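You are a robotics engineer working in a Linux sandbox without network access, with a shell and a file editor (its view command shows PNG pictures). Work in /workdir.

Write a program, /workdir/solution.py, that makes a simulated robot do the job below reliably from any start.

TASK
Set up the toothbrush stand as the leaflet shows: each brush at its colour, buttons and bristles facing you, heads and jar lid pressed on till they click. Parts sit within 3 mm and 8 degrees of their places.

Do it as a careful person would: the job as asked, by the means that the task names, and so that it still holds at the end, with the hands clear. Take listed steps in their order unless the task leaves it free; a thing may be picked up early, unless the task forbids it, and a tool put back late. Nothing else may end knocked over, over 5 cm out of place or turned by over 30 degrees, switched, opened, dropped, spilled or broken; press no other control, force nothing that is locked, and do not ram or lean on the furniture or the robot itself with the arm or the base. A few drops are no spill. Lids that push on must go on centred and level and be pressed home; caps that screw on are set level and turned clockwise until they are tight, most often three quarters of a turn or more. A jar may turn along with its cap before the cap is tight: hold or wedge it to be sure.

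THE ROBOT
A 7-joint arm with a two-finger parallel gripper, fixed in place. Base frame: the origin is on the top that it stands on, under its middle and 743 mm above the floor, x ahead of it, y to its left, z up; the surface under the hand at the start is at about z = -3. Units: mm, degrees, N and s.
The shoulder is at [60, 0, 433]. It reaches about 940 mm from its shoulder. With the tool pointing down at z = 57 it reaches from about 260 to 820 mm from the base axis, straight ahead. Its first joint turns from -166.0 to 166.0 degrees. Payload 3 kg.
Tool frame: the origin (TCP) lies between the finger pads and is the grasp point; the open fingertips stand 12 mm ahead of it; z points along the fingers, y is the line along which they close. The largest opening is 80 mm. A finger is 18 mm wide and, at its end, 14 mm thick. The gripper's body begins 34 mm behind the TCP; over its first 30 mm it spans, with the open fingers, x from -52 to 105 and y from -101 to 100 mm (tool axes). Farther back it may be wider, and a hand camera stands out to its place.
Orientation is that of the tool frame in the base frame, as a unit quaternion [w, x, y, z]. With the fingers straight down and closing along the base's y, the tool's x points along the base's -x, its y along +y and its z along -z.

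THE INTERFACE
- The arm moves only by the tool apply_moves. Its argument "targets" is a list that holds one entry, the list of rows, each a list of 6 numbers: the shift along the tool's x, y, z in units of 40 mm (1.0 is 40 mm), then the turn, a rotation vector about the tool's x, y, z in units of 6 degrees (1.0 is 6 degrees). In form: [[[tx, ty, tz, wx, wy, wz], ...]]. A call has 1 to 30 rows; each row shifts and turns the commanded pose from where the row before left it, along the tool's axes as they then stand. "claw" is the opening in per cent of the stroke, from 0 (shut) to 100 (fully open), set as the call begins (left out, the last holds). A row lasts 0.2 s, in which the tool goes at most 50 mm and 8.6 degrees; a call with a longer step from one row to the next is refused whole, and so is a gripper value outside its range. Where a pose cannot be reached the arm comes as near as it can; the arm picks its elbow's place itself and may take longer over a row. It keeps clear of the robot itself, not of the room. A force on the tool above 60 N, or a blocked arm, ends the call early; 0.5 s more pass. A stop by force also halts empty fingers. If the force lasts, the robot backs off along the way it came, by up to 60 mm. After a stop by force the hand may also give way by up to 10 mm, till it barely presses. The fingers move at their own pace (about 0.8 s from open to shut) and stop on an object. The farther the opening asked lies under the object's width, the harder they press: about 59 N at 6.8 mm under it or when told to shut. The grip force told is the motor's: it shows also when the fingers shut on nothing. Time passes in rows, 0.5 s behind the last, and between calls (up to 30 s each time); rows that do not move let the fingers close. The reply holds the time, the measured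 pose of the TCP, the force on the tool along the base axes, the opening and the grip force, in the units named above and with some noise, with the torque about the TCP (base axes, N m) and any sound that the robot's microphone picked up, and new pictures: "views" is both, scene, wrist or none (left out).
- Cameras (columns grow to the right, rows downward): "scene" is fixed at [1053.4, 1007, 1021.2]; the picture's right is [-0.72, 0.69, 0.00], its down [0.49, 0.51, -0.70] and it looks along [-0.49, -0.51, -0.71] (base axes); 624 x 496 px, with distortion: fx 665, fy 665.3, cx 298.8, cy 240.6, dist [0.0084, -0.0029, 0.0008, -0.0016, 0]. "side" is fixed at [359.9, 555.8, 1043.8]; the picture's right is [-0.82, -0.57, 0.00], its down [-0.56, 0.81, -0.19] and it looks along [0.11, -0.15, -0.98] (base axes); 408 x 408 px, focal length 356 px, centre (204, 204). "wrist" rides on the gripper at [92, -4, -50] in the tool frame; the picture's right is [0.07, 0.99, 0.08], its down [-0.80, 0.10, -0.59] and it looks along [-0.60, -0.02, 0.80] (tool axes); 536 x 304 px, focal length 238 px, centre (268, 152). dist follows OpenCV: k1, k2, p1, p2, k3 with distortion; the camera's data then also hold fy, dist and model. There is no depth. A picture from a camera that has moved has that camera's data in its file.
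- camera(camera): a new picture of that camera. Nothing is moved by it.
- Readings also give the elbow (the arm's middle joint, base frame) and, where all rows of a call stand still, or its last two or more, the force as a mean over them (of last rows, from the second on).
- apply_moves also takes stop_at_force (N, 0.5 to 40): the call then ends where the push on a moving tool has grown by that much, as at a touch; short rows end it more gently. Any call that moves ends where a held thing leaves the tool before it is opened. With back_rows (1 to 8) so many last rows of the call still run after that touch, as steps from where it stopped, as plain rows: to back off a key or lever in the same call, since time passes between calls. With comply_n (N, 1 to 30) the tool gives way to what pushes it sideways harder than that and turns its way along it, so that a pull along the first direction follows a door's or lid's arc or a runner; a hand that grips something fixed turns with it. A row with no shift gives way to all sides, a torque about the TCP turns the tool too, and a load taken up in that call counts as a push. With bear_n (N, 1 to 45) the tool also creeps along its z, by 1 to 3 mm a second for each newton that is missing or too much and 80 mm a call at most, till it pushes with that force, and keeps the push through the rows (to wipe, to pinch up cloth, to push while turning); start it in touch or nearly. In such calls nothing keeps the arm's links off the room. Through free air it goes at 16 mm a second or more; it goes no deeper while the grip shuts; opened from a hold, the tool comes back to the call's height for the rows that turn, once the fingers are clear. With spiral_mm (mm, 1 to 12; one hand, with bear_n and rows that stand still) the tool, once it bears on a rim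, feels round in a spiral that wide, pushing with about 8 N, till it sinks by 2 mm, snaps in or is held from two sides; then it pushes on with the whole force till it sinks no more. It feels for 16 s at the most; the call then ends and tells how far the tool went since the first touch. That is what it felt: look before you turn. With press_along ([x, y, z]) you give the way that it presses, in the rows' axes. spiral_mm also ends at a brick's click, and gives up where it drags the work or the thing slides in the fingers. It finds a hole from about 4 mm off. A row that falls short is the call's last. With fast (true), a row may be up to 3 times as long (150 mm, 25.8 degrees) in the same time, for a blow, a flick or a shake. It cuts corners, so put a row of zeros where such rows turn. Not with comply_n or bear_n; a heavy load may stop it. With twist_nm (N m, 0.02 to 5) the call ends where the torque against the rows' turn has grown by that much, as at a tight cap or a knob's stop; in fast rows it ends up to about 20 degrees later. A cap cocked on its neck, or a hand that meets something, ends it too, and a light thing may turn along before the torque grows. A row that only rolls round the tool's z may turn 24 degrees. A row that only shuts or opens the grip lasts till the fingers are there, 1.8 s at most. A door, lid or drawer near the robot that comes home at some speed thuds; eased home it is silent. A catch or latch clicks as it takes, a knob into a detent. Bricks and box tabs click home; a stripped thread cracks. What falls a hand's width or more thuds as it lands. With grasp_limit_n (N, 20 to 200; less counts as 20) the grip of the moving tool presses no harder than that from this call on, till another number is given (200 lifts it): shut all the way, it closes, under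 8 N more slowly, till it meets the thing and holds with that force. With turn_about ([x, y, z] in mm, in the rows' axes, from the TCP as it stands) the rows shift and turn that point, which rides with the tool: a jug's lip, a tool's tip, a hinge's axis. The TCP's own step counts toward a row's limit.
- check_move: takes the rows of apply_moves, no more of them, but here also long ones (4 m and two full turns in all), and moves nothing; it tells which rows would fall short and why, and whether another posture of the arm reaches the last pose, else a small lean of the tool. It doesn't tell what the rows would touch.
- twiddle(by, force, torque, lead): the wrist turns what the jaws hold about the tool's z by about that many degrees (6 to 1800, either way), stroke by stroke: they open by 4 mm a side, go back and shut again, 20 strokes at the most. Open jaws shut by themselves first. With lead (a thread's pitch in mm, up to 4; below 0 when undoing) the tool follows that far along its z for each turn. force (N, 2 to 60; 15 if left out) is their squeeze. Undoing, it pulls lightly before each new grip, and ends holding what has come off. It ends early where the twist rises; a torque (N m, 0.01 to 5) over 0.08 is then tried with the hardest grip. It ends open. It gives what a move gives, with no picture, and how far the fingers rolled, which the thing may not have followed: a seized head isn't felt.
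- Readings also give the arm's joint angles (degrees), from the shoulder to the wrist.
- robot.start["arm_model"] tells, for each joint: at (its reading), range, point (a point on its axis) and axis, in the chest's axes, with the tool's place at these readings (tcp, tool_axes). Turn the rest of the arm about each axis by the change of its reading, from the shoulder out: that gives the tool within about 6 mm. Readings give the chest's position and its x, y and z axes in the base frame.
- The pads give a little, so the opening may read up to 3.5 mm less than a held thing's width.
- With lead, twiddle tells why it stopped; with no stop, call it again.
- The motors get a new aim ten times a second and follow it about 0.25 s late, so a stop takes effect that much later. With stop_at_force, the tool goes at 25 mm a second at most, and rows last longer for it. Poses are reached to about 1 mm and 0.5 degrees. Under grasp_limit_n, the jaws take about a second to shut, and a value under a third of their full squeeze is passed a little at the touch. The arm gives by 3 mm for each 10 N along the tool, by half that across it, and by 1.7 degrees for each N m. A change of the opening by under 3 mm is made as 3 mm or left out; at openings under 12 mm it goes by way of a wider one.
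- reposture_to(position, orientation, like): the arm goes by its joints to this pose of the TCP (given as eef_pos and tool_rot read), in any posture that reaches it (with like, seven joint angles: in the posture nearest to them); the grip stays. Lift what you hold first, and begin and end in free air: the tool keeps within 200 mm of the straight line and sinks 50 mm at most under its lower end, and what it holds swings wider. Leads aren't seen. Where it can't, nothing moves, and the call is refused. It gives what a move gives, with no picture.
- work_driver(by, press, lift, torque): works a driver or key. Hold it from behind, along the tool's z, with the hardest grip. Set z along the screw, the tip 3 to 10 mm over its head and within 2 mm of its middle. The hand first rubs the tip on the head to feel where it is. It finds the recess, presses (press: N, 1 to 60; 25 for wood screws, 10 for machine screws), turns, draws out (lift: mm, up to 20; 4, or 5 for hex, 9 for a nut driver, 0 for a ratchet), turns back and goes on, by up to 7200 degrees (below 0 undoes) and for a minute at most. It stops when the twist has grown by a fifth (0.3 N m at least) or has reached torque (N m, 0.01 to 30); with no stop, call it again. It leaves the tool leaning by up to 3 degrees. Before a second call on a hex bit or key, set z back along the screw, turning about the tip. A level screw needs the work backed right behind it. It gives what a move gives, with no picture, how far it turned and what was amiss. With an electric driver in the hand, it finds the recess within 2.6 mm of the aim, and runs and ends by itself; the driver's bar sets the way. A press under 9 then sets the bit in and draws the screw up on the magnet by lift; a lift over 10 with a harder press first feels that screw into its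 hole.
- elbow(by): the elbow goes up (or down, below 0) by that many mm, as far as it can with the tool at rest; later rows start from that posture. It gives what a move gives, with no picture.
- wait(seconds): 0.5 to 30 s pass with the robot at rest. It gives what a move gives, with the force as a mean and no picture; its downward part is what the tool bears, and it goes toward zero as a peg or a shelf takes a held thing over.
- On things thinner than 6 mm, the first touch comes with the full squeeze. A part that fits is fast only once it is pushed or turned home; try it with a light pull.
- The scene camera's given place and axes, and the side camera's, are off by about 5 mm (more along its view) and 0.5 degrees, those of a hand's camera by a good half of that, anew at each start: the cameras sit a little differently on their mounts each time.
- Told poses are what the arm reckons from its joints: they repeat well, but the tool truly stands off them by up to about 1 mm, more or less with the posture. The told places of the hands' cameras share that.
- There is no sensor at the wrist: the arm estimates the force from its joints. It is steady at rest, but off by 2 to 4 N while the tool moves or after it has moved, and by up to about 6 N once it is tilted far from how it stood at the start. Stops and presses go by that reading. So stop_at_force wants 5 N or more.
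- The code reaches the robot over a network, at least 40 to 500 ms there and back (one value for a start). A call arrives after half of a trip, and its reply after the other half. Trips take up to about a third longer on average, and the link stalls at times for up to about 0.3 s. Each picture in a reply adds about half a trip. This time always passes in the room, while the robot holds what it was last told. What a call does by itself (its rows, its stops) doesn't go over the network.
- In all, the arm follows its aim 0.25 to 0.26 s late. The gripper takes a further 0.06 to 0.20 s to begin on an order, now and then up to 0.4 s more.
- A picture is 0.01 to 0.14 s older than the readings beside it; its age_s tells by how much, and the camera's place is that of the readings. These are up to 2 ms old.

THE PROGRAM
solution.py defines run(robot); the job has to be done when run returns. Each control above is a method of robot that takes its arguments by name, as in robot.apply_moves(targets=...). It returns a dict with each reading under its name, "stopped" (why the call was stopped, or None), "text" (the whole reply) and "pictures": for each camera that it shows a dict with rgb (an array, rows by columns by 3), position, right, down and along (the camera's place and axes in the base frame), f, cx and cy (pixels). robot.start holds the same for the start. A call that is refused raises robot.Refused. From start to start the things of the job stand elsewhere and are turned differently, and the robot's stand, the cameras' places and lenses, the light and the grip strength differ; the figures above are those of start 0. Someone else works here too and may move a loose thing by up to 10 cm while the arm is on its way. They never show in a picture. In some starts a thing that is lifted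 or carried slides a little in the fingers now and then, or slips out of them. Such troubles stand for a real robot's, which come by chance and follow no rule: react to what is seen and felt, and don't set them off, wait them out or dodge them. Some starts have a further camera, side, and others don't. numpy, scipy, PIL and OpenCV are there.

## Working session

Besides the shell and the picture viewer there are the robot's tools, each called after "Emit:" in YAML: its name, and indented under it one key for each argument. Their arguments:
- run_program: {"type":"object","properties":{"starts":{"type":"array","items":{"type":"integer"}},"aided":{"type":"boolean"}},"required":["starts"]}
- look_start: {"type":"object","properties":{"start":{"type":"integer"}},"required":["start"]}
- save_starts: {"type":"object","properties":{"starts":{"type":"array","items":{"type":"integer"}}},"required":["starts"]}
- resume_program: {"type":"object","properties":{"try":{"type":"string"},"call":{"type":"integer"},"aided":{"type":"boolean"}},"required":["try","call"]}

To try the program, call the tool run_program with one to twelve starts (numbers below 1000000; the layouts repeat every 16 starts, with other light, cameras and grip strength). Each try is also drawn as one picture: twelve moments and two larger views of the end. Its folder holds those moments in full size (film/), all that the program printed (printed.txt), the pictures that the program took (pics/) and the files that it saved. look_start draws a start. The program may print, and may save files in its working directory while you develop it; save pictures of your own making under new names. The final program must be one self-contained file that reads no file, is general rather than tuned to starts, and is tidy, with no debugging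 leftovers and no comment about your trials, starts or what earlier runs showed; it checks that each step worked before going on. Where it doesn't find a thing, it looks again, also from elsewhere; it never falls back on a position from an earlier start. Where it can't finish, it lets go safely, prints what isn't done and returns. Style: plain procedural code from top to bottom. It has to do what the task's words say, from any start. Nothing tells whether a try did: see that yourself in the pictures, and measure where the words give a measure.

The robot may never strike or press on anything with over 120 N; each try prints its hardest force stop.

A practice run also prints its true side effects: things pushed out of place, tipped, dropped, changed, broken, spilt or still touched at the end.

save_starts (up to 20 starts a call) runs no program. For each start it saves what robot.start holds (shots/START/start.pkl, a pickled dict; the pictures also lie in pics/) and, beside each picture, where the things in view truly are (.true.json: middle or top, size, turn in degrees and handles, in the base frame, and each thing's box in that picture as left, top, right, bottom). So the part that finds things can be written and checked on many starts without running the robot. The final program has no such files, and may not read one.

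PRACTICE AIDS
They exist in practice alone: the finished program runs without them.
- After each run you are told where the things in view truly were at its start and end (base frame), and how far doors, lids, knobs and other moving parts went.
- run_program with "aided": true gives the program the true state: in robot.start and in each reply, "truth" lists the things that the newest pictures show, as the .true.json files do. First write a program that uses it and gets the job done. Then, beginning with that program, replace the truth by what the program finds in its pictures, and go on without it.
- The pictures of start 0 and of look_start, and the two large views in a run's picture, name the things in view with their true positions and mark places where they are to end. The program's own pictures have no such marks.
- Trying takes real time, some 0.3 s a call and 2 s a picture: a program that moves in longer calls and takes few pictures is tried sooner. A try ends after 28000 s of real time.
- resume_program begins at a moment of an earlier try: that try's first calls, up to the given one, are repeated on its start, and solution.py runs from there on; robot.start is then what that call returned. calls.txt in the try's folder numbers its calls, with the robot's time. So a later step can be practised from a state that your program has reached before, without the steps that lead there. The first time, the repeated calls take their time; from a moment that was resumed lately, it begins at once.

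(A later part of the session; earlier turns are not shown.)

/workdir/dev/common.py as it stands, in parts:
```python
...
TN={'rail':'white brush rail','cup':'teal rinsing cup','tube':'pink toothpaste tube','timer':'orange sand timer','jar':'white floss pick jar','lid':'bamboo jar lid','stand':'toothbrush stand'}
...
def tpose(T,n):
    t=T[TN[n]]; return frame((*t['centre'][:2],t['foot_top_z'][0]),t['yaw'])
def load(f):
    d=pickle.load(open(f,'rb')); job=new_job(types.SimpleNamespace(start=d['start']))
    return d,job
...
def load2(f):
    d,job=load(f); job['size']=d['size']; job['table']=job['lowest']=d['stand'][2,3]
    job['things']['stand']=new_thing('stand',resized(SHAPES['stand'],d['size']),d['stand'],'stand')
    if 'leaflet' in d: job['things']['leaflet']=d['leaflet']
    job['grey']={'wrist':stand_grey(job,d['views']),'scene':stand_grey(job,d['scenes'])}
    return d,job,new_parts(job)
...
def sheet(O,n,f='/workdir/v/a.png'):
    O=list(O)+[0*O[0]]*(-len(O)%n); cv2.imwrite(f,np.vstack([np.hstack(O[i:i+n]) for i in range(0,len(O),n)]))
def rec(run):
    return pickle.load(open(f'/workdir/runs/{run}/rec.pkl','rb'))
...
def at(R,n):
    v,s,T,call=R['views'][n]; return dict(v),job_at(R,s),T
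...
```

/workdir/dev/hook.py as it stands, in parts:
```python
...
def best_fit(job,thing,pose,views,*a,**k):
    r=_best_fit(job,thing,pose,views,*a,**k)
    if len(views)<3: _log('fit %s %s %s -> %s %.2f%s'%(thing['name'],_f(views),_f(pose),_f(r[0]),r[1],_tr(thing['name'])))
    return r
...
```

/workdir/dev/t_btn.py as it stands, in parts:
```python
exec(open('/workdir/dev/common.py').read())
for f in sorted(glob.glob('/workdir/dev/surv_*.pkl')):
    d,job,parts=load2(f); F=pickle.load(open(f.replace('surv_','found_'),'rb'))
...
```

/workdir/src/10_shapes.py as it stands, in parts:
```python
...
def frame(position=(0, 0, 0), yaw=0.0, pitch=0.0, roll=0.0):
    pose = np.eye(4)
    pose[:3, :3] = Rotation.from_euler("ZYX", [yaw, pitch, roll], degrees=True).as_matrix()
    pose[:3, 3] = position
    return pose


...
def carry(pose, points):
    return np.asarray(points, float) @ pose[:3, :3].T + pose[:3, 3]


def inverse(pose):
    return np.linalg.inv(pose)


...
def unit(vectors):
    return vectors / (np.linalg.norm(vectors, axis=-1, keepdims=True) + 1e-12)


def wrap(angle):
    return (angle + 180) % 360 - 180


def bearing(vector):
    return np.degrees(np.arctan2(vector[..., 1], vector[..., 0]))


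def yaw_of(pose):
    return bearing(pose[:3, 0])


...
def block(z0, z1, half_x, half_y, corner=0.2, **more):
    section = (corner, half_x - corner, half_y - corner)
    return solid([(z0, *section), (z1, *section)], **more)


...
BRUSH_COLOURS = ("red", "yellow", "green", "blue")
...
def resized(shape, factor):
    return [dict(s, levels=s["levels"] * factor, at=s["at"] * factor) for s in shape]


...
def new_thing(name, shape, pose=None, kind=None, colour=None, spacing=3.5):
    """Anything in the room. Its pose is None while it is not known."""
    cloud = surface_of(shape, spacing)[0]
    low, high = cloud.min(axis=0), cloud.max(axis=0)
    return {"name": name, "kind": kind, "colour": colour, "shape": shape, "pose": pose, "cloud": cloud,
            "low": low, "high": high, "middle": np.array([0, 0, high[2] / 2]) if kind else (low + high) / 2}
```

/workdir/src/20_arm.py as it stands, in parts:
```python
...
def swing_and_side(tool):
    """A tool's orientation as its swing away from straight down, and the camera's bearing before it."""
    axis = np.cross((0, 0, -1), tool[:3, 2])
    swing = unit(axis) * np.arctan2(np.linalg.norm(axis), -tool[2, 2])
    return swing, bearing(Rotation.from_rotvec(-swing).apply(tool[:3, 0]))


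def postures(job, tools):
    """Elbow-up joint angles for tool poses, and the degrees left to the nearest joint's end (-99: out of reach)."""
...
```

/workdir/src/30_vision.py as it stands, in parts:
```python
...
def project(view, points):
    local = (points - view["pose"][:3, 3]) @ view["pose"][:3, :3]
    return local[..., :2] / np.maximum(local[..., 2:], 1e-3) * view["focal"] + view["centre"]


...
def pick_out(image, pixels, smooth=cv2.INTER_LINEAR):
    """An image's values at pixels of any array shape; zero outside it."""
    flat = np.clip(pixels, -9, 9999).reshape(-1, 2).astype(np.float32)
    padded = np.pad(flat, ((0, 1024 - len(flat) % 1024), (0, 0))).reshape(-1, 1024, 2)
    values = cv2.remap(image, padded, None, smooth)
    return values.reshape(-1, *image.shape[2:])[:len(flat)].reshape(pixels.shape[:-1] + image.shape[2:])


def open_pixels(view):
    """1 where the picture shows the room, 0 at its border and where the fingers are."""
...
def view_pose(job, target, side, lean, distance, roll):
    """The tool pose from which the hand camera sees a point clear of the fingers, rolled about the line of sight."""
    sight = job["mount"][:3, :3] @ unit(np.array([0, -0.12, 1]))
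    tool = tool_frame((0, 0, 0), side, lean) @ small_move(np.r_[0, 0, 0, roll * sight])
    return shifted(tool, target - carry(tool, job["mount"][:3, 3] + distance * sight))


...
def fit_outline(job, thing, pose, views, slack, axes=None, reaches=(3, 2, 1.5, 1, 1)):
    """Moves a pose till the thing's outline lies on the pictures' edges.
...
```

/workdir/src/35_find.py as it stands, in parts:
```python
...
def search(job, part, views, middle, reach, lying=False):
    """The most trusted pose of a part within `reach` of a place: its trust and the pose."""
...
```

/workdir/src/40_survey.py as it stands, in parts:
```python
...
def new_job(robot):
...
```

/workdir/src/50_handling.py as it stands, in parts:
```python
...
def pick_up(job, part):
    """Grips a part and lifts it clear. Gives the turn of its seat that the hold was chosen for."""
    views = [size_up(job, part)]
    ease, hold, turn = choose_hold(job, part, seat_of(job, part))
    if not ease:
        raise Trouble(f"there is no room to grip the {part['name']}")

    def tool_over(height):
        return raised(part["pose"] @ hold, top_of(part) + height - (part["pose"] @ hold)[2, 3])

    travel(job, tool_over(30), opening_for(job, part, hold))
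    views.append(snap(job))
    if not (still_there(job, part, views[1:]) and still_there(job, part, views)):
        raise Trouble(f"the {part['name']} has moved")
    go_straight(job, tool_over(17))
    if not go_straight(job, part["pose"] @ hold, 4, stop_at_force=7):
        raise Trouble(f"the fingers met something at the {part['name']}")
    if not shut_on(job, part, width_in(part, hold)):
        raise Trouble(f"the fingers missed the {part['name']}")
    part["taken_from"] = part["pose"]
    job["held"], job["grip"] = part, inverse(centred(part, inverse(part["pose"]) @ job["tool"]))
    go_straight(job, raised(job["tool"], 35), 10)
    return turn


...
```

```bash
cd /workdir && grep "red handle" runs/012_start9/log.txt | grep "button_turn\|/put_in\|/pick_up" | cut -c1-190; grep -B3 -A3 "=v5[012]" runs/012_start9/log.txt | grep "\. " | cut -c1-120; cat > /tmp/a.py <<'E'
exec(open('/workdir/dev/common.py').read())
R=rec('012_start9'); print(R['start']['arm_model']['range'])
for n in (50,51,52):
    v,job,T=at(R,n); print(n,swing_and_side(v['tool']),postures(job,[v['tool']]))
p=job['things']['red handle']
for a in range(-40,41,10):
    t=view_pose(job,carry(p['pose'],p['middle']),150.9-90+a,0,230,0); print(a,t[:3,3],postures(job,[t]))
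E
python /tmp/a.py
```

```text
  30 button_turn red handle (v0 v1 v2 v3 v4 v6 v7) P[690.0 91.7 1.2 y-0.0 t0.0] -> (-58 False) P[690.0 91.7 1.2 y-0.0 t0.0] TRUE[690 91 2 y34 t0]
 151     button_turn red handle (v27) P[690.8 92.5 1.2 y-58.0 t0.0] -> (-180 False) P[690.8 92.5 1.2 y-58.0 t0.0] TRUE[690 91 2 y34 t0]
 153     button_turn red handle (v27 v28) P[690.2 92.0 1.2 y122.0 t0.0] -> (85 False) P[690.2 92.0 1.2 y122.0 t0.0] TRUE[690 91 2 y34 t0]
 156     button_turn red handle (v27 v28 v29) P[689.7 91.6 1.2 y-153.0 t0.0] -> (-179 False) P[689.7 91.6 1.2 y-153.0 t0.0] TRUE[690 91 2 y34 t0]
 159     button_turn red handle (v27 v28 v29 v30) P[689.6 91.2 1.2 y28.0 t0.0] -> (1 False) P[689.6 91.2 1.2 y28.0 t0.0] TRUE[690 91 2 y34 t0]
 161     button_turn red handle (v27 v28 v29 v30 v31) P[690.1 91.5 1.3 y29.0 t0.0] -> (-2 False) P[690.1 91.5 1.3 y29.0 t0.0] TRUE[690 91 2 y34 t0]
 163     button_turn red handle (v27 v28 v29 v30 v31 v32) P[689.8 91.4 1.3 y27.0 t0.0] -> (2 False) P[689.8 91.4 1.3 y27.0 t0.0] TRUE[690 91 2 y34 t0]
 165     button_turn red handle (v27 v28 v29 v30 v31 v32 v33) P[690.2 91.5 1.2 y29.0 t0.0] -> (-2 False) P[690.2 91.5 1.2 y29.0 t0.0] TRUE[690 91 2 y34 t0]
 244   button_turn red handle (v50) P[522.0 168.0 8.2 y150.9 t0.0] -> (7 False) P[522.0 168.0 8.2 y150.9 t0.0] TRUE[522 168 9 y158 t0]
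 248   button_turn red handle (v51) P[522.6 167.8 8.2 y150.9 t0.1] -> (13 False) P[522.6 167.8 8.2 y150.9 t0.1] TRUE[522 168 9 y158 t0]
 252   button_turn red handle (v52) P[522.1 168.2 8.2 y150.9 t0.2] -> (3 False) P[522.1 168.2 8.2 y150.9 t0.2] TRUE[522 168 9 y158 t0]
 241   . elbow n0 by=100 p[365.7 253.7 178.5] F[-0.6 -0.4 -2.5] gap45.1 g0  
 242   . apply n30 claw=100.00 p[445.1 219.4 258.1] F[-1.9 -1.  -2.8] gap79.9 g0  
 243   . apply n4 claw=100.00 p[454.4 214.9 268. ] F[-1.4  0.8 -3.4] gap79.9 g0  
 244   . apply n1 views=wrist p[454.3 214.9 267.9] F[-1.4  0.9 -3.4] gap79.9 g0   =v50
 245   . elbow n0 by=100 p[454.6 215.  267.7] F[-1.  -0.2 -1.8] gap79.9 g0  
 246   . apply n30 claw=100.00 p[450.7 219.4 267.4] F[-1.3 -1.2 -2.9] gap79.9 g0  
 247   . apply n11 claw=100.00 p[449.4 221.6 267.2] F[-2.  -0.7 -1.4] gap79.9 g0  
 248   . apply n1 views=wrist p[449.4 221.6 267.2] F[-2.  -0.6 -1.5] gap79.9 g0   =v51
 249   . elbow n0 by=100 p[449.4 221.6 267.2] F[-1.9 -0.6 -1.4] gap79.9 g0  
 250   . apply n30 claw=100.00 p[520.  174.8 267.2] F[-2.   0.5 -1.9] gap79.9 g0  
 251   . apply n6 claw=100.00 p[534.  166.2 267. ] F[-2.5  0.7 -2.3] gap79.9 g0  
 252   . apply n1 views=wrist p[534.1 166.2 267.1] F[-2.5  0.9 -2.2] gap79.9 g0   =v52
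[[-164.0, 164.0], [-99.0, 99.0], [-164.0, 164.0], [6.0, 174.0], [-164.0, 164.0], [-33.0, 179.0], [-209.0, 119.0]]
50 (array([ 0., -0.,  0.]), np.float64(61.18087081089696)) (array([[  28.62,   -0.45,    0.  ,  147.06,   -0.16,   33.17, -212.39]]), array([8.32]))
51 (array([-0.,  0.,  0.]), np.float64(95.67623755833588)) (array([[ 29.68,  -0.37,   0.  , 146.97,  -0.31,  33.6 , 114.3 ]]), array([9.94]))
52 (array([0., 0., 0.]), np.float64(26.015009595775766)) (array([[  19.28,    7.26,    0.02,  136.72,    0.22,   36.  , -186.85]]), array([13.43]))
-40 [522.3  161.06 239.18] (array([[  19.21,    9.2 ,    0.01,  139.59,    0.03,   31.21, -181.68]]), array([14.46]))
-30 [523.46 161.12 239.18] (array([[  19.17,    9.35,    0.01,  139.37,    0.03,   31.28, -191.72]]), array([12.46]))
-20 [524.6  161.39 239.18] (array([[  19.16,    9.5 ,    0.  ,  139.14,    0.03,   31.36, -201.73]]), array([10.45]))
-10 [525.67 161.85 239.18] (array([[  19.17,    9.65,    0.  ,  138.91,    0.03,   31.44, -211.72]]), array([8.46]))
0 [526.64 162.48 239.18] (array([[  19.2 ,    9.8 ,    0.  ,  138.69,    0.03,   31.52, -221.68]]), array([6.46]))
10 [527.49 163.28 239.18] (array([[ 19.26,   9.94,   0.  , 138.48,   0.02,  31.59, 128.37]]), array([7.13]))
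20 [528.19 164.21 239.18] (array([[ 19.33,  10.06,   0.  , 138.29,   0.02,  31.65, 118.45]]), array([9.11]))
30 [528.72 165.25 239.18] (array([[ 19.43,  10.17,   0.  , 138.13,   0.01,  31.71, 108.55]]), array([11.09]))
40 [529.05 166.36 239.18] (array([[ 19.54,  10.26,   0.  , 137.99,   0.01,  31.76,  98.66]]), array([13.07]))
```

```bash
cd /workdir && cat >> dev/common.py <<'E'
def crop(v,pts,size=260,txt=''):
    allp=np.clip(project(v,pts),0,v['rgb'].shape[1::-1]); lo,hi=allp.min(0),allp.max(0); c=(lo+hi)/2; k=size/((hi-lo).max()+16); sg=-1 if v['on_hand'] else 1
    M=np.array([[sg*k,0,size/2-sg*k*c[0]],[0,sg*k,size/2-sg*k*c[1]]])
    m=cv2.warpAffine(np.ascontiguousarray(v['rgb'][...,::-1]),M,(size,size),flags=cv2.INTER_CUBIC); m=(255*(m/255.)**.8).astype(np.uint8); cv2.putText(m,txt,(3,14),0,.45,(255,255,255)); return m
E
cat > /tmp/a.py <<'E'
exec(open('/workdir/dev/common.py').read())
O=[]
for run,ns in (('012_start9',(30,31,32,33,50)),('012_start3',(19,36,37,38,39))):
    R=rec(run)
    for n in ns:
        v,job,T=at(R,n); p=job['things']['red handle']; O.append(crop(v,carry(p['pose'],p['cloud']),300,'v%d'%n))
sheet(O,5)
E
python /tmp/a.py
```

```text
(no output)
```

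View /workdir/v/a.png

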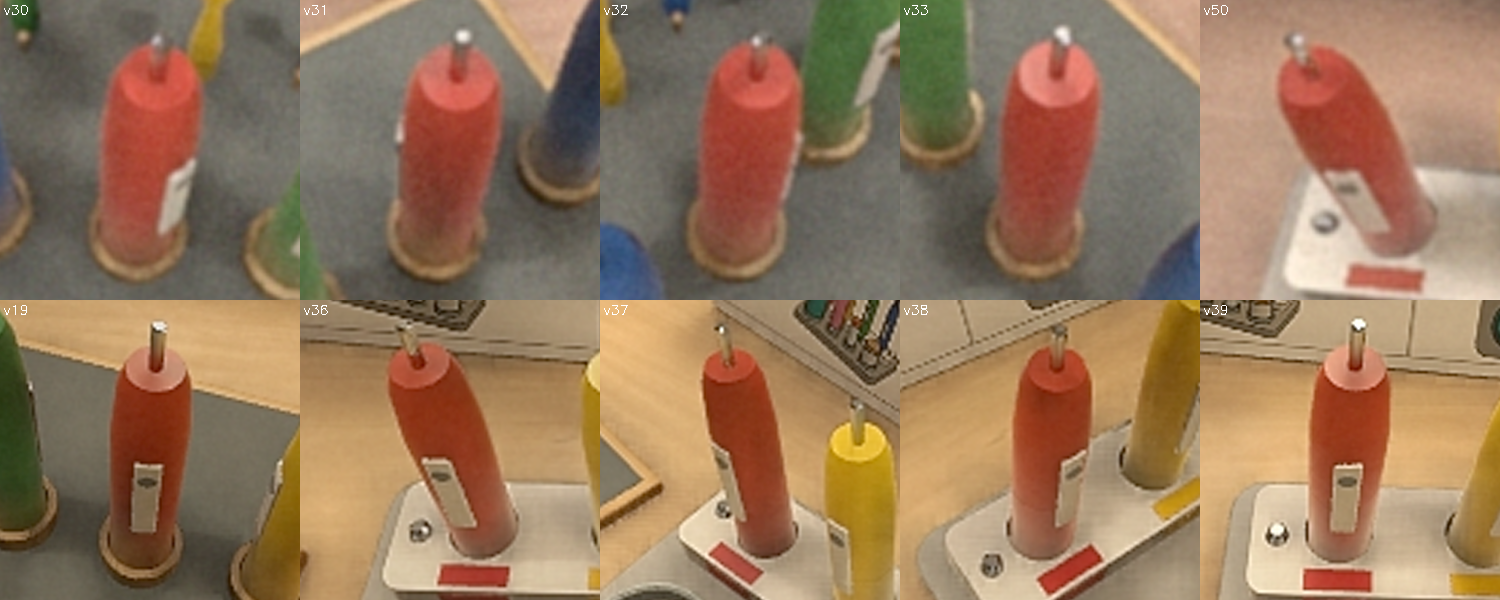

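```bash
cd /workdir && for r in 3 8; do grep -B7 "has moved" runs/012_start$r/log.txt | grep -v "choose_hold\|/size" | cut -c1-160 | head -14; done; grep -B4 -A22 "left the too" runs/012_start12/log.txt | cut -c1-160
```

```text
 774   . elbow n0 by=100 p[622.2  65.3 235.9] F[2.  3.3 0.9] gap80.0 g0  
 775   . apply n30 claw=55.96 p[596.6  44.7 192. ] F[1.5 2.3 1.4] gap44.9 g0  
 776   . apply n1 claw=55.96 p[596.4  44.7 190.8] F[0.5 4.1 1.3] gap44.9 g0  
 777   . apply n1 views=wrist p[596.4  44.8 191. ] F[0.4 4.  1.2] gap44.9 g0   =v175
 777   fit red handle (v175) P[596.0 45.8 25.0 y139.3 t0.4] -> P[595.6 45.5 25.0 y139.3 t0.4] 0.56 TRUE[595 45 10 y138 t0]
 777   !! Trouble('the red handle has moved')
--
1132   . elbow n0 by=100 p[622.8  65.  235.8] F[-0.7  4.   0.3] gap79.8 g0  
1133   . apply n30 claw=55.96 p[597.  47. 191.] F[1.6 1.8 2. ] gap44.9 g0  
1134   . apply n2 claw=55.96 p[595.4  45.6 188.7] F[-0.7  2.1  1.4] gap44.9 g0  
1135   . apply n1 views=wrist p[595.4  45.7 188.9] F[-0.7  2.1  1.4] gap44.9 g0   =v242
1135   fit red handle (v242) P[595.8 46.4 24.0 y137.6 t0.3] -> P[596.5 46.5 24.0 y137.6 t0.3] 0.58 TRUE[596 47 10 y137 t0]
1135   !! Trouble('the red handle has moved')
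 687     fit lid (v154) P[233.5 727.9 2.1 y-0.0 t0.0] -> P[233.4 727.8 2.1 y-0.0 t0.0] 0.77 TRUE[232 728 2 y27 t0]
 688   . apply n30 claw=77.64 p[233.  728.7  59.8] F[-0.9  3.4  2.5] gap61.6 g0  
 689   . apply n3 claw=77.64 p[233.5 728.5  47.2] F[-0.7  0.4 -0.1] gap61.6 g0  
 690   . apply n1 views=wrist p[233.6 728.3  46.8] F[-0.6  0.2 -0.4] gap61.6 g0   =v155
 690   fit lid (v155) P[233.4 727.8 2.1 y-0.0 t0.0] -> P[235.5 727.9 2.4 y-0.0 t0.0] 0.69 TRUE[232 728 2 y27 t0]
 690   !! Trouble('the lid has moved')
 116   . apply n5  p[604.5 -70.  146.2] F[-0.7  0.7 -3. ] gap21.1 g56  
 116 /pick_up -> 0 P[604.2 -71.0 42.2 y42.0 t0.3] TRUE[605 -71 43 y41 t0]
 116 put_in blue handle 0 P[604.2 -71.0 42.2 y42.0 t0.3]
 117   . elbow n0 by=100 p[604.2 -70.2 146.4] F[ 1.4  0.6 -2.9] gap21.1 g56  
 118   . apply n21  p[600.7 -64.5 296.8] F[2.1 0.4 0.2] gap0.0 g43 stopped in row 6: the held thing left the tool heard: thud
 118   !! Trouble('the blue handle slipped out of the fingers')
 118 back_off 
 119   . apply n3 claw=15.00 p[600.6 -64.4 296.7] F[2.3 0.4 0.5] gap12.1 g0  
 120   . apply n6  p[600.8 -64.4 347.4] F[ 1.3  0.1 -0.4] gap12.1 g0  
 120 /back_off -> None
 120 find_again blue handle None
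 120   search_round blue handle [600.7  -64.5   18.35] None
 121     . elbow n0 by=100 p[600.7 -64.4 347. ] F[ 1.3  0.1 -0.4] gap12.1 g0  
 122     . apply n30 claw=100.00 p[617.3 -64.5 244. ] F[ 0.4  0.1 -0.2] gap79.6 g0  
 123     . apply n1 claw=100.00 p[617.1 -64.8 242.5] F[0.3 0.1 0.2] gap79.6 g0  
 124     . apply n1 views=wrist p[617.  -64.5 242.5] F[0.3 0.1 0.1] gap79.6 g0   =v33
 125     . apply n16 claw=100.00 p[598.6 -80.8 242.6] F[0.3 1.2 0.6] gap79.6 g0  
 126     . apply n1 views=wrist p[598.7 -80.6 242.6] F[0.4 1.2 0.6] gap79.6 g0   =v34
 127     . apply n16 claw=100.00 p[584.5 -59.  242.3] F[1.5 0.3 1. ] gap79.6 g0  
 128     . apply n1 views=wrist p[584.5 -59.  242.2] F[1.3 0.2 0.8] gap79.6 g0   =v35
 128     search blue handle 3 views (250) -> (0.15 P[623.4 -68.2 -1.8 y0.0 t0.0]) TRUE[677 -93 -4 y78 t103]
 128     search blue handle 3 views (250 True) -> (0.61 P[617.4 -67.9 37.5 y157.6 t101.8]) TRUE[677 -93 -4 y78 t103]
 128     button_turn blue handle (v33 v34 v35) P[617.4 -67.9 37.5 y157.6 t101.8] -> (90 False) P[617.4 -67.9 37.5 y157.6 t101.8] TRUE[677 -93 -4 y78 t103]
 128   /search_round -> True P[617.4 -67.9 37.5 y67.7 t101.8] TRUE[677 -93 -4 y78 t103] 3s
 128 /find_again -> None P[617.4 -67.9 37.5 y67.7 t101.8] TRUE[677 -93 -4 y78 t103] 3s
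 128 pick_up blue handle P[617.4 -67.9 37.5 y67.7 t101.8]
 128   size_up blue handle P[617.4 -67.9 37.5 y67.7 t101.8]
```

View /workdir/runs/012_start12/film.png

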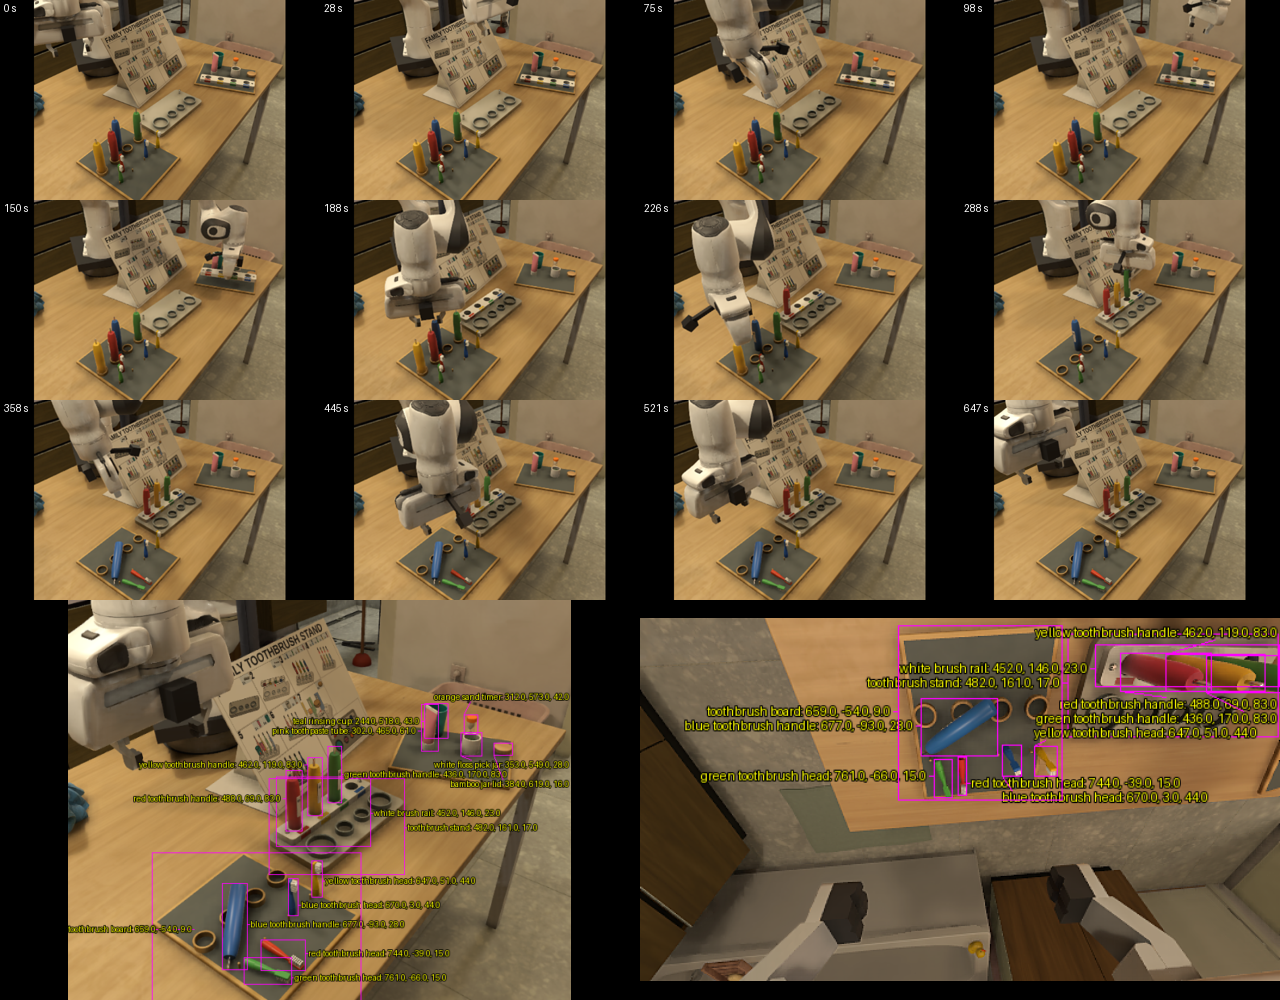

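```bash
cd /workdir && cat > /tmp/a.py <<'E'
exec(open('/workdir/dev/common.py').read())
R=rec('012_start12'); O=[]
for n in (33,34,35,36):
    v,job,T=at(R,n); O.append(crop(v,np.array([[590,-150,5],[790,-110,5],[760,30,5],[600,50,60]]),520,'v%d'%n))
sheet(O,2)
for k in T:
    if 'board' in k or 'blue' in k or 'red' in k: print(T[k])
import json
for s in (0,1,2,3,4,5,6,7,8,9,11,12,13,14,15):
    T={}
    for g in glob.glob(f'/workdir/shots/{s}/pics/*.true.json'):
        j=json.load(open(g))
        for t in (j if isinstance(j,list) else j['things']): T[t['name']]=t
    S=tpose(T,'stand'); print(s,S[:3,3],T[TN['stand']]['yaw'],T[TN['stand']]['size'],[(k[:5],carry(inverse(S),t['centre'])[:2].round().tolist(),round(wrap(t['yaw']-yaw_of(S))),t['size']) for k,t in sorted(T.items()) if 'board' in k])
E
python /tmp/a.py
```

```text
{'name': 'red toothbrush handle', 'centre': [488.0, 69.0, 83.0], 'size': [25.0, 25.0, 134.0], 'yaw': 116.0, 'tilt': 0, 'foot_top_z': [16.0, 150.0]}
{'name': 'red toothbrush head', 'centre': [744.0, -39.0, 15.0], 'size': [12.0, 17.0, 71.0], 'yaw': -57.0, 'tilt': 94, 'foot_top_z': [4.0, 26.0]}
{'name': 'blue toothbrush handle', 'centre': [677.0, -93.0, 28.0], 'size': [25.0, 25.0, 134.0], 'yaw': 78.0, 'tilt': 103, 'foot_top_z': [-4.0, 61.0]}
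{'name': 'blue toothbrush head', 'centre': [670.0, 3.0, 44.0], 'size': [12.0, 17.0, 71.0], 'yaw': 141.0, 'tilt': 0, 'foot_top_z': [8.0, 79.0]}
{'name': 'toothbrush board', 'centre': [659.0, -54.0, 9.0], 'size': [206.0, 253.0, 21.0], 'yaw': 122.0, 'tilt': 0, 'foot_top_z': [-1.0, 19.0]}
{'name': 'rinsing things board', 'centre': [345.0, 511.0, 3.0], 'size': [216.0, 265.0, 10.0], 'yaw': 140.0, 'tilt': 0, 'foot_top_z': [-1.0, 8.0]}
0 [432. 279.  -3.] -154.0 [278.0, 145.0, 40.0] [('rinsi', [255.0, -184.0], -10, [237.0, 277.0, 10.0])]
1 [398. 458.  -8.] -163.0 [269.0, 140.0, 38.0] []
2 [462. 244.  -4.] 123.0 [275.0, 144.0, 39.0] []
3 [559. 130.  -8.] 137.0 [266.0, 138.0, 38.0] []
4 [329. 354.  -6.] 134.0 [264.0, 137.0, 38.0] [('tooth', [-349.0, -36.0], -7, [207.0, 254.0, 21.0])]
5 [361. 321.  -7.] 152.0 [270.0, 141.0, 39.0] [('tooth', [-276.0, 33.0], -4, [212.0, 261.0, 21.0])]
6 [443. 336.  -5.] -175.0 [276.0, 144.0, 39.0] [('tooth', [-265.0, 152.0], -28, [217.0, 266.0, 22.0])]
7 [466. 294.  -1.] 121.0 [260.0, 135.0, 37.0] []
8 [389. 370.  -8.] 145.0 [270.0, 141.0, 39.0] []
9 [462. 244.  -8.] 152.0 [276.0, 144.0, 39.0] []
11 [483. 176.  -3.] 146.0 [261.0, 136.0, 37.0] [('rinsi', [293.0, -105.0], 2, [229.0, 265.0, 10.0])]
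12 [482. 161.  -1.] 118.0 [263.0, 137.0, 38.0] [('tooth', [-273.0, -55.0], 4, [206.0, 253.0, 21.0])]
13 [491. 290.  -7.] 103.0 [270.0, 141.0, 39.0] []
14 [472. 322.  -6.] 168.0 [262.0, 137.0, 37.0] []
15 [458. 236.  -5.] -180.0 [279.0, 145.0, 40.0] [('rinsi', [291.0, -100.0], 6, [212.0, 268.0, 9.0])]
```

View /workdir/v/a.png

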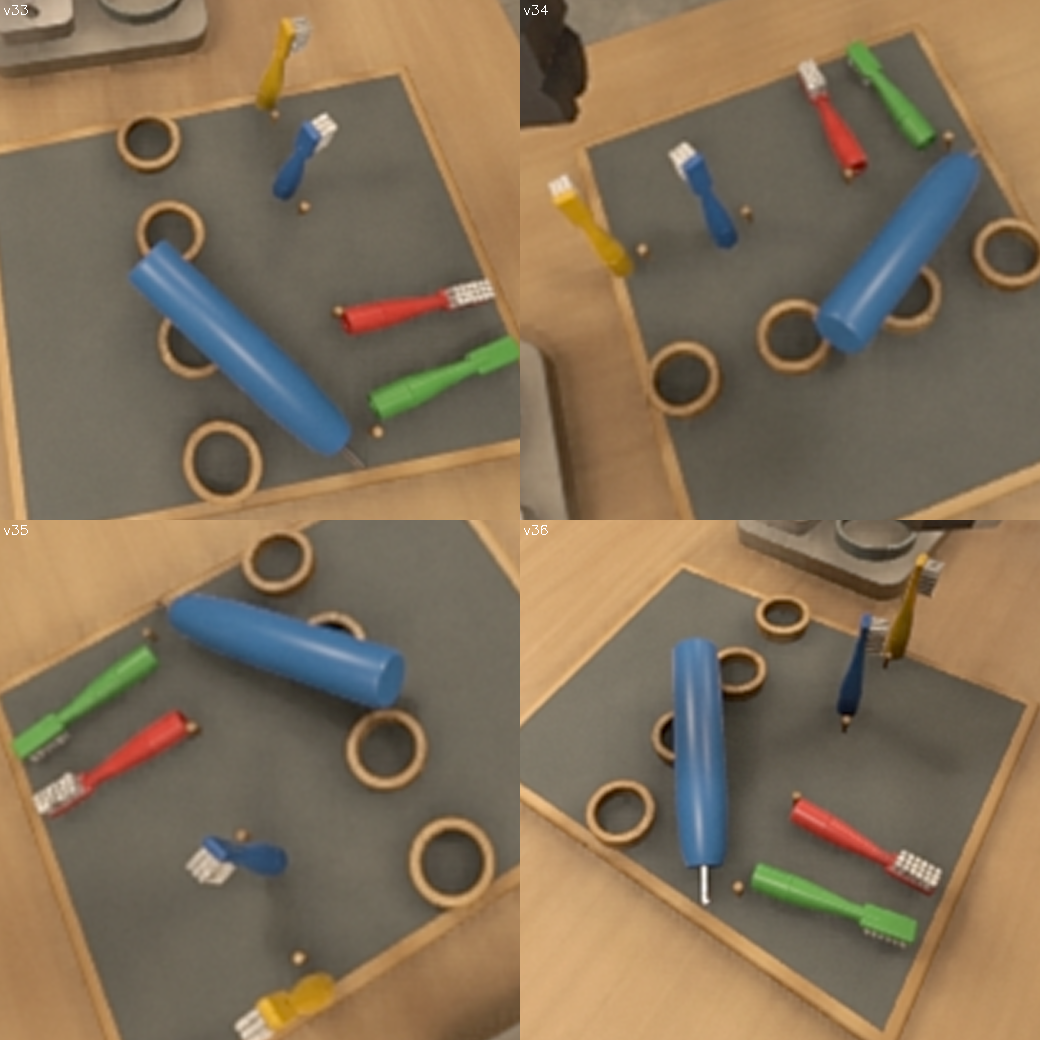

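```bash
cd /workdir && cat > /tmp/a.py <<'E'
exec(open('/workdir/dev/common.py').read())
for s in (0,1,2,3,4,5,6,7,8,9,11,12,13,14,15):
    st=pickle.load(open(f'shots/{s}/start.pkl','rb')); job=new_job(types.SimpleNamespace(start=st)); m=job['mount']
    sight=m[:3,:3]@unit(np.array([0,-.12,1])); print(s,m[:3,3].round(),round(np.degrees(np.arccos(sight[2]))),round(st['pictures']['wrist']['f']),end=' | ')
# button samples
S=[]
for run in ('012_start3','012_start8','012_start9','012_start12','009_start0','009_start4'):
    R=rec(run); k=0
    for n in range(14,min(len(R['views']),70)):
        v,s,T,call=R['views'][n]
        if not v['on_hand']: continue
        job=None
        for c in BRUSH_COLOURS:
            nm=c+' handle'; P=s['things'].get(nm,{}).get('pose')
            if P is None or s['held']==nm or TN[nm] not in T or T[TN[nm]].get('tilt',0)>2: continue
            P=frame(P[:3,3],T[TN[nm]]['yaw']); e=carry(inverse(P),v['pose'][:3,3]); px=project(v,carry(P,(0,-13,65)))
            if np.linalg.norm(e-(0,0,65))<320 and abs(wrap(bearing(e)+90))<65 and np.hypot(*e[:2])>70 and pick_out(open_pixels(dict(v)),px[None])[0]>0:
                S.append((run,n,nm,P))
print(len(S)); pickle.dump(S,open('dev/btn.pkl','wb'))
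E
python /tmp/a.py
```

```text
0 [ 92.  -4. -50.] 30 238 | 1 [ 88.  -1. -53.] 31 246 | 2 [ 90.  -3. -49.] 23 223 | 3 [ 89.   2. -52.] 32 242 | 4 [ 82.   6. -47.] 28 241 | 5 [ 90.  -3. -54.] 25 232 | 6 [ 89.  -1. -47.] 26 232 | 7 [ 85.  -5. -49.] 25 256 | 8 [ 85.  -6. -51.] 29 246 | 9 [ 92.  -4. -51.] 23 226 | 11 [ 92.  -5. -53.] 29 230 | 12 [ 90.  -5. -53.] 30 214 | 13 [ 90.   5. -50.] 24 221 | 14 [ 85.  -6. -47.] 30 268 | 15 [ 86.  -3. -53.] 27 243 | 236
```

```bash
cd /workdir && cat > dev/t_btn2.py <<'E'
exec(open('/workdir/dev/common.py').read())
S=pickle.load(open('/workdir/dev/btn.pkl','rb')); Rs={}; D=[]
for run,n,nm,P in S:
    R=Rs.setdefault(run,None) or rec(run); Rs[run]=R
    v,job,T=at(R,n); h=job['things'][nm]
    P,sup=best_fit(job,h,P,[v],(2,2,.2,0,0,0)); h['pose']=P
    if sup>.7: D.append((run,n,v,{k:job[k] for k in ('things','size','grey')},nm))
pickle.dump(D,open('/tmp/btnD.pkl','wb')); print(len(D))
E
python dev/t_btn2.py; cat > /tmp/b.py <<'E'
exec(open('/workdir/dev/common.py').read())
D=pickle.load(open('/tmp/btnD.pkl','rb'))
for hw,y,th,z0,z1 in ((4.5,-12.9,.6,43.5,87),(4.5,-13.3,.6,43.5,87),(4.5,-13.7,.6,43.5,87),(4.2,-13.3,.6,43.5,87),(4.8,-13.3,.6,43.5,87),(4.5,-13,1,43.5,87),(4.5,-13,1,44.5,86)):
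    o=[]
    for run,n,v,job,nm in D[::2]:
        h=job['things'][nm]; b=new_thing('button',resized([block(z0,z1,hw,th,y=y)],job['size']))
        e=carry(inverse(h['pose']),v['pose'][:3,3]); off=wrap(bearing(e)+90)
        p,s,_=fit_outline(job,b,h['pose']@frame(yaw=3*(-1)**n),[v],(0,0,1,0,0,6),h['pose'],(2,1.5,1,1))
        o.append((off,yaw_of(inverse(h['pose'])@p),s))
    o=np.array(o); print(hw,y,th,z0,'sup',o[:,2].mean().round(2),[(lo,len(q),q[:,1].mean().round(1).item(),q[:,1].std().round(1).item(),np.percentile(q[:,2],10).round(2).item()) for lo,hi in ((-65,-40),(-40,-15),(-15,15),(15,40),(40,65)) for q in [o[(o[:,0]>lo)&(o[:,0]<hi)]]])
E
python /tmp/b.py
```

```text
226
4.5 -12.9 0.6 43.5 sup 0.92 [(-65, 25, 0.7, 2.1, 0.76), (-40, 21, 0.2, 1.4, 0.8), (-15, 31, -0.3, 0.9, 0.88), (15, 18, -0.4, 1.7, 0.87), (40, 18, 0.1, 1.0, 0.81)]
4.5 -13.3 0.6 43.5 sup 0.88 [(-65, 25, -0.2, 2.5, 0.67), (-40, 21, -0.7, 1.4, 0.77), (-15, 31, -0.5, 1.3, 0.87), (15, 18, -0.6, 2.7, 0.83), (40, 18, 1.6, 1.2, 0.68)]
4.5 -13.7 0.6 43.5 sup 0.82 [(-65, 25, -0.8, 2.9, 0.63), (-40, 21, -0.8, 2.2, 0.68), (-15, 31, -0.7, 1.5, 0.81), (15, 18, -0.6, 3.3, 0.75), (40, 18, 2.1, 2.5, 0.6)]
4.2 -13.3 0.6 43.5 sup 0.89 [(-65, 25, -0.1, 3.1, 0.68), (-40, 21, -0.9, 2.1, 0.83), (-15, 31, -0.9, 1.5, 0.77), (15, 18, -0.2, 2.7, 0.79), (40, 18, 2.5, 1.2, 0.74)]
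4.8 -13.3 0.6 43.5 sup 0.82 [(-65, 25, 0.7, 2.4, 0.72), (-40, 21, 0.4, 1.4, 0.73), (-15, 31, -0.4, 1.2, 0.67), (15, 18, -0.5, 0.7, 0.63), (40, 18, 0.6, 1.3, 0.64)]
4.5 -13 1 43.5 sup 0.87 [(-65, 25, 2.1, 2.3, 0.67), (-40, 21, 0.8, 1.4, 0.79), (-15, 31, -0.4, 0.9, 0.9), (15, 18, -0.6, 0.9, 0.71), (40, 18, -1.0, 1.1, 0.6)]
4.5 -13 1 44.5 sup 0.84 [(-65, 25, 2.0, 2.2, 0.64), (-40, 21, 0.9, 1.4, 0.76), (-15, 31, -0.4, 0.9, 0.85), (15, 18, -0.6, 0.9, 0.68), (40, 18, -1.2, 1.2, 0.65)]
```

```bash
cd /workdir && awk '$1>=678 && $1<=700' runs/012_start3/log.txt | grep -v "^ *[0-9]* */\|choose_hold" | sed 's/ apply / /; s/stop_at_force/saf/; s/  */ /g' | cut -c1-140 | head -44; echo; awk '$1>=1240 && $1<=1250' runs/012_start3/log.txt | sed 's/ apply / /; s/stop_at_force/saf/; s/  */ /g' | cut -c1-140 | head -20
```

```text
 678 . n30 claw=55.96 p[596.9 46.4 175.8] F[1. 3.6 1.4] gap45.0 g0 
 679 . n2 claw=55.96 p[595.4 45.2 174.5] F[0.3 1.5 0. ] gap45.0 g0 
 680 . n1 views=wrist p[595.5 45.1 174.5] F[0.3 1.5 0. ] gap45.0 g0 =v171
 680 fit red handle (v171) P[595.3 45.1 9.2 y137.0 t0.1] -> P[596.2 44.9 9.2 y137.0 t0.1] 0.90 TRUE[595 45 10 y137 t0]
 680 fit red handle (v170 v171) P[596.2 44.9 9.2 y137.0 t0.1] -> P[595.5 45.2 9.4 y137.0 t0.1] 0.89 TRUE[595 45 10 y137 t0]
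 681 . n2 p[595. 45.2 160.6] F[0.9 1.4 0.4] gap45.0 g0 
 682 . n13 saf=7 p[595. 45. 114.2] F[ 0. 2. -0.2] gap45.0 g0 
 683 . n4 claw=0 grasp_limit_n=200 p[595. 45. 114.2] F[ 0. 1.9 -0.2] gap21.3 g37 
 684 . n5 p[594.9 45. 148.4] F[ 1. 1.9 -1.3] gap18.4 g37 
 684 put_in red handle 0 P[595.3 44.9 43.6 y137.0 t0.1]
 685 . n2 p[596.2 45.1 147.1] F[-0.1 2.7 -0.8] gap18.4 g36 
 686 . n1 views=wrist p[596.2 45.1 147.2] F[-0.1 2.7 -0.9] gap18.4 g37 =v172
 686 fit red handle (v172) P[596.6 45.0 42.4 y137.0 t0.1] -> P[596.7 45.2 42.5 y137.0 t0.1] 0.69 TRUE[597 45 22 y135 t1]
 686 fit red handle (v172) P[596.6 45.0 42.4 y137.0 t0.1] -> P[597.4 44.8 42.4 y137.0 t0.3] 0.74 TRUE[597 45 22 y135 t1]
 686 fit rail (v172) P[535.9 104.6 9.3 y137.3 t0.0] -> P[536.0 104.6 9.3 y137.3 t0.0] 0.84 TRUE[536 105 10 y137 t0]
 687 . n7 saf=6 p[597.1 45.3 134.3] F[0.3 2. 0.3] gap18.4 g37 stopped in row 7: the force on the tool change 
 688 . n4 p[595.7 44.7 144.1] F[ 1.4 3.4 -1.6] gap18.4 g37 
 689 . n1 views=wrist p[595.7 44.7 144.1] F[ 1.4 3.4 -1.5] gap18.4 g37 =v173
 689 fit red handle (v173) P[597.2 44.4 33.9 y137.0 t0.4] -> P[597.2 44.4 33.3 y137.0 t0.4] 0.74 TRUE[596 45 19 y135 t0]
 689 fit red handle (v173) P[597.2 44.4 33.9 y137.0 t0.4] -> P[596.9 44.6 33.9 y137.0 t0.3] 0.74 TRUE[596 45 19 y135 t0]
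 689 fit rail (v173) P[536.0 104.6 9.3 y137.3 t0.0] -> P[536.2 104.7 9.3 y137.3 t0.0] 0.85 TRUE[536 105 10 y137 t0]
 690 . n4 saf=6 p[595.6 44.9 136.7] F[-1. 3.2 -0.2] gap18.4 g37 
 691 . n2 saf=6 p[596.9 44.7 137.8] F[0.1 2.1 0.1] gap18.4 g37 
 692 . n2 saf=6 p[597. 45.9 137.5] F[ 0.6 2.1 -0.5] gap18.4 g37 
 693 . n16 saf=6 p[596.7 45.8 134.1] F[1.4 2.9 1.7] gap18.4 g37 stopped in row 6: the force on the tool change 
 694 . n2 p[596.2 45. 138.3] F[ 0. 2.8 -1.6] gap18.4 g37 
 695 . n2 saf=6 p[597.7 44.9 137.7] F[-0.3 2.1 -0.2] gap18.4 g37 
 696 . n16 saf=6 p[598.1 45. 134.3] F[-0.3 2.1 0.2] gap18.4 g37 stopped in row 6: the force on the tool change 
 697 . n2 p[596.9 46. 138.3] F[1.5 3.6 0.8] gap18.4 g37 
 698 . n2 saf=6 p[598. 45.9 136.8] F[1.3 1.8 0.8] gap18.4 g38 
 699 . n2 saf=6 p[597.2 45.9 137.7] F[0.6 2.9 1.9] gap18.4 g37 
 700 . n2 saf=6 p[596.9 46.7 137. ] F[2. 3.3 0.3] gap18.4 g37 

1240 . n1 views=wrist p[595.4 46.1 174. ] F[1. 2.6 0.2] gap45.0 g0 =v273
1240 fit red handle (v273) P[595.5 46.2 9.1 y135.0 t0.1] -> P[596.3 46.2 9.1 y135.0 t0.1] 0.91 TRUE[596 46 10 y136 t0]
1240 fit red handle (v272 v273) P[596.3 46.2 9.1 y135.0 t0.1] -> P[595.8 46.4 9.3 y135.0 t0.1] 0.94 TRUE[596 46 10 y136 t0]
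1241 . n2 p[595.1 46.6 160.4] F[0.7 1.7 0.8] gap45.0 g0 
1242 . n13 saf=7 p[596.3 45.8 115.6] F[0.8 2.6 2.2] gap45.0 g0 
1243 . n4 claw=0 grasp_limit_n=200 p[596.2 45.7 115.6] F[0.6 2.3 2.1] gap21.1 g37 
1244 . n5 p[596.3 45.7 150.2] F[-0.7 0.8 2. ] gap3.1 g38 stopped in row 5: the held thing left the tool 
1244 /pick_up -> 0 P[595.8 46.4 44.0 y135.0 t0.2] TRUE[598 45 9 y134 t1]
1244 put_in red handle 0 P[595.8 46.4 44.0 y135.0 t0.2]
1245 . n2 p[596.7 45.7 150.2] F[-1. 1.5 4.5] gap3.1 g37 
1246 . n1 views=wrist p[596.7 45.7 150.2] F[-1. 1.6 4.4] gap3.1 g37 =v274
1246 fit red handle (v274) P[596.2 46.2 43.9 y136.9 t0.1] -> P[596.0 45.8 24.5 y136.9 t0.2] 0.73 TRUE[598 45 9 y135 t1]
1246 fit red handle (v274) P[596.0 45.8 24.5 y136.9 t0.2] -> P[596.0 45.8 24.5 y136.9 t0.3] 0.72 TRUE[598 45 9 y135 t1]
1246 fit rail (v274) P[535.4 105.8 9.1 y137.2 t0.0] -> P[536.1 105.3 9.1 y137.1 t0.0] 0.86 TRUE[535 106 10 y137 t0]
1247 . n2 saf=6 p[596.5 44.8 150.3] F[0.7 2.4 1.6] gap3.1 g37 
1248 . n2 saf=6 p[597.1 44.7 153. ] F[1.1 2.5 0.4] gap3.1 g38 
1249 . n2 saf=6 p[597.2 44.7 152.8] F[0. 2.3 0.2] gap3.1 g37 
1250 . n15 saf=6 p[597.4 44.8 150.3] F[0.6 2.2 2.6] gap3.1 g37 stopped in row 5: the force on the tool change 
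```

```bash
cd /workdir && cat > dev/slides.py <<'E'
import re,sys,glob
for run in sys.argv[1:]:
  for f in sorted(glob.glob(f'/workdir/runs/{run}*/log.txt')):
    held=None; n=0; o=[]; gap=None
    for l in open(f):
        m=re.match(r' *(\d+) +(?:put_in|put_down) ([a-z ]+?) [-\dP]',l)
        if m: held=m[2]; n+=1; first=True
        m=re.search(r'claw=0 .*gap([\d.]+)',l)
        if m: gap=float(m[1])
        elif 'claw=' in l: gap=None
        elif gap and (m:=re.search(r'gap([\d.]+)',l)) and abs(float(m[1])-gap)>.7: o.append('%s gap %.1f>%s'%(l.split()[0],gap,m[1])); gap=float(m[1])
        m=re.match(r' *(\d+) +fit %s \(v\d+\) P\[(\S+) (\S+) (\S+) y(\S+) .*TRUE\[(\S+) (\S+) (\S+) y(\S+) t(\S+)\]'%held,l)
        if m and first:
            first=False; a=list(map(float,m.groups())); d=[a[5]-a[1],a[6]-a[2],a[7]-a[3]]
            if max(map(abs,d[:2]))>(3.7 if 'head' in held else 2.2) or abs(d[2])>2 or a[9]>2: o.append('%d %s d=%.0f,%.0f,%.0f t%d'%(a[0],held,*d,a[9]))
    print(f.split('/')[-2],n,'; '.join(o))
E
python dev/slides.py 008 009 012
```

```text
008_start0 4 
009_start0 12 
009_start4 13 
012_start12 5 118 gap 21.1>0.0; 131 blue handle d=60,-25,-42 t103
012_start3 45 684 gap 21.3>18.4; 686 red handle d=0,0,-20 t1; 822 red handle d=1,0,7 t0; 1046 gap 21.3>18.9; 1048 red handle d=-0,0,-19 t1; 1187 red handle d=1,0,8 t0; 1244 gap 21.1>3.1; 1246 red handle d=2,-1,-35 t1; 1476 gap 21.4>18.4; 1478 yellow handle d=0,1,-20 t0
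012_start8 29 483 gap 10.8>10.1; 558 gap 41.6>21.0; 676 jar d=-1,0,0 t179; 1215 gap 40.6>6.6; 1216 gap 6.6>0.0
012_start9 6 
```

```bash
cd /workdir && wc -l src/* && cat > /tmp/a.py <<'E'
exec(open('/workdir/dev/common.py').read())
R=rec('012_start8'); O=[]
for n,nm in ((137,'timer'),(138,'timer'),(139,'timer'),(134,'timer'),(132,'jar'),(134,'jar'),(135,'jar'),(154,'lid'),(155,'lid'),(136,'lid')):
    v,job,T=at(R,n); p=job['things'][nm]; O.append(crop(v,carry(tpose(T,nm),p['cloud']),300,'v%d'%n))
sheet(O,5)
E
python /tmp/a.py
```

```text
  267 src/10_shapes.py
  186 src/20_arm.py
  246 src/30_vision.py
  221 src/35_find.py
  168 src/40_survey.py
  279 src/50_handling.py
   96 src/60_main.py
 1463 total
```

View /workdir/v/a.png

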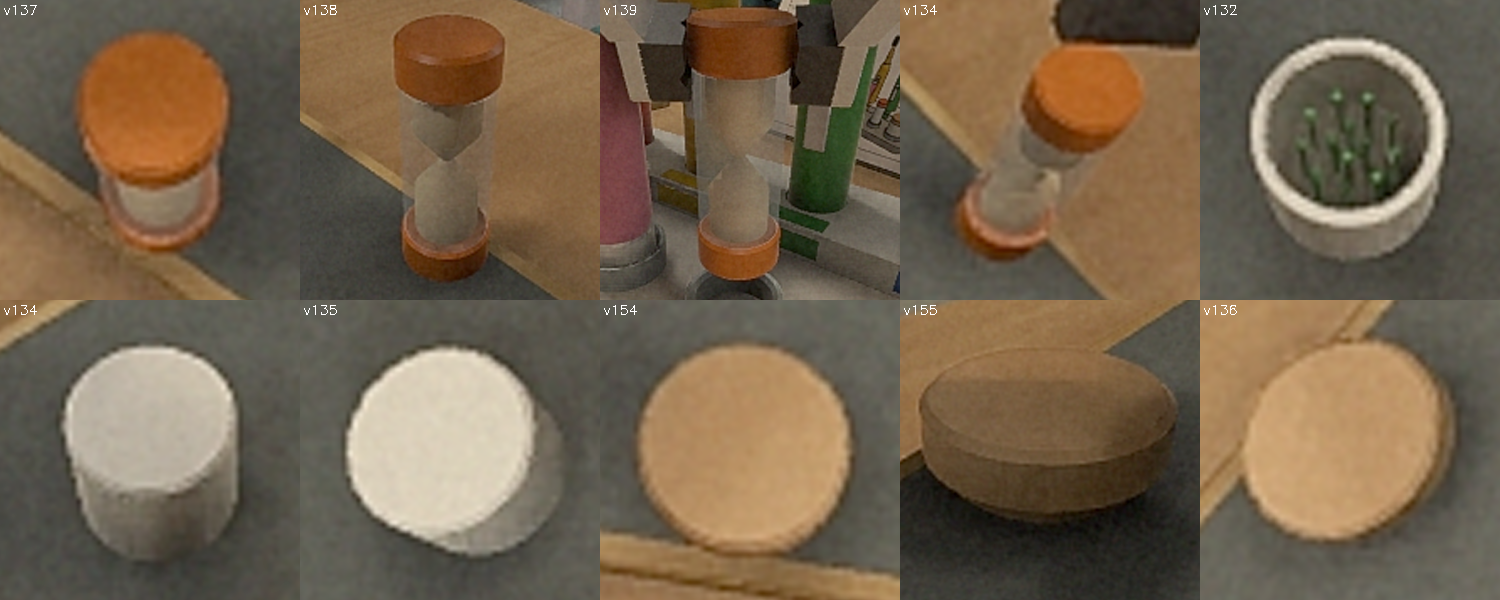

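```bash
cd /workdir && cat > dev/t_board.py <<'E'
exec(open('/workdir/dev/common.py').read())
O=[]
for f in sorted(glob.glob('dev/surv_*.pkl')):
    d,job,parts=load2(f); T=d['truth'] if isinstance(d['truth'],dict) else {t['name']:t for t in d['truth']}
    S=job['things']['stand']['pose']
    g=carry(S,np.stack(np.meshgrid(np.arange(-520,520,2.5),np.arange(300,-400,-2.5),9.8),-1)[:,:,0])
    L=[]
    for v in d['views']:
        px=project(v,g); c=pick_out(v['rgb'],px).astype(np.float32); c[pick_out(open_pixels(v),px)<.99]=np.nan; L.append(c)
    m=np.nan_to_num(np.nanmedian(L,axis=0)).astype(np.uint8)[...,::-1].copy(); cv2.putText(m,f[9:-4],(3,15),0,.5,(255,255,255)); O.append(m)
sheet(O,3)
E
python dev/t_board.py 2>&1 | grep -v Warn | tail -3
```

```text
  m=np.nan_to_num(np.nanmedian(L,axis=0)).astype(np.uint8)[...,::-1].copy(); cv2.putText(m,f[9:-4],(3,15),0,.5,(255,255,255)); O.append(m)
```

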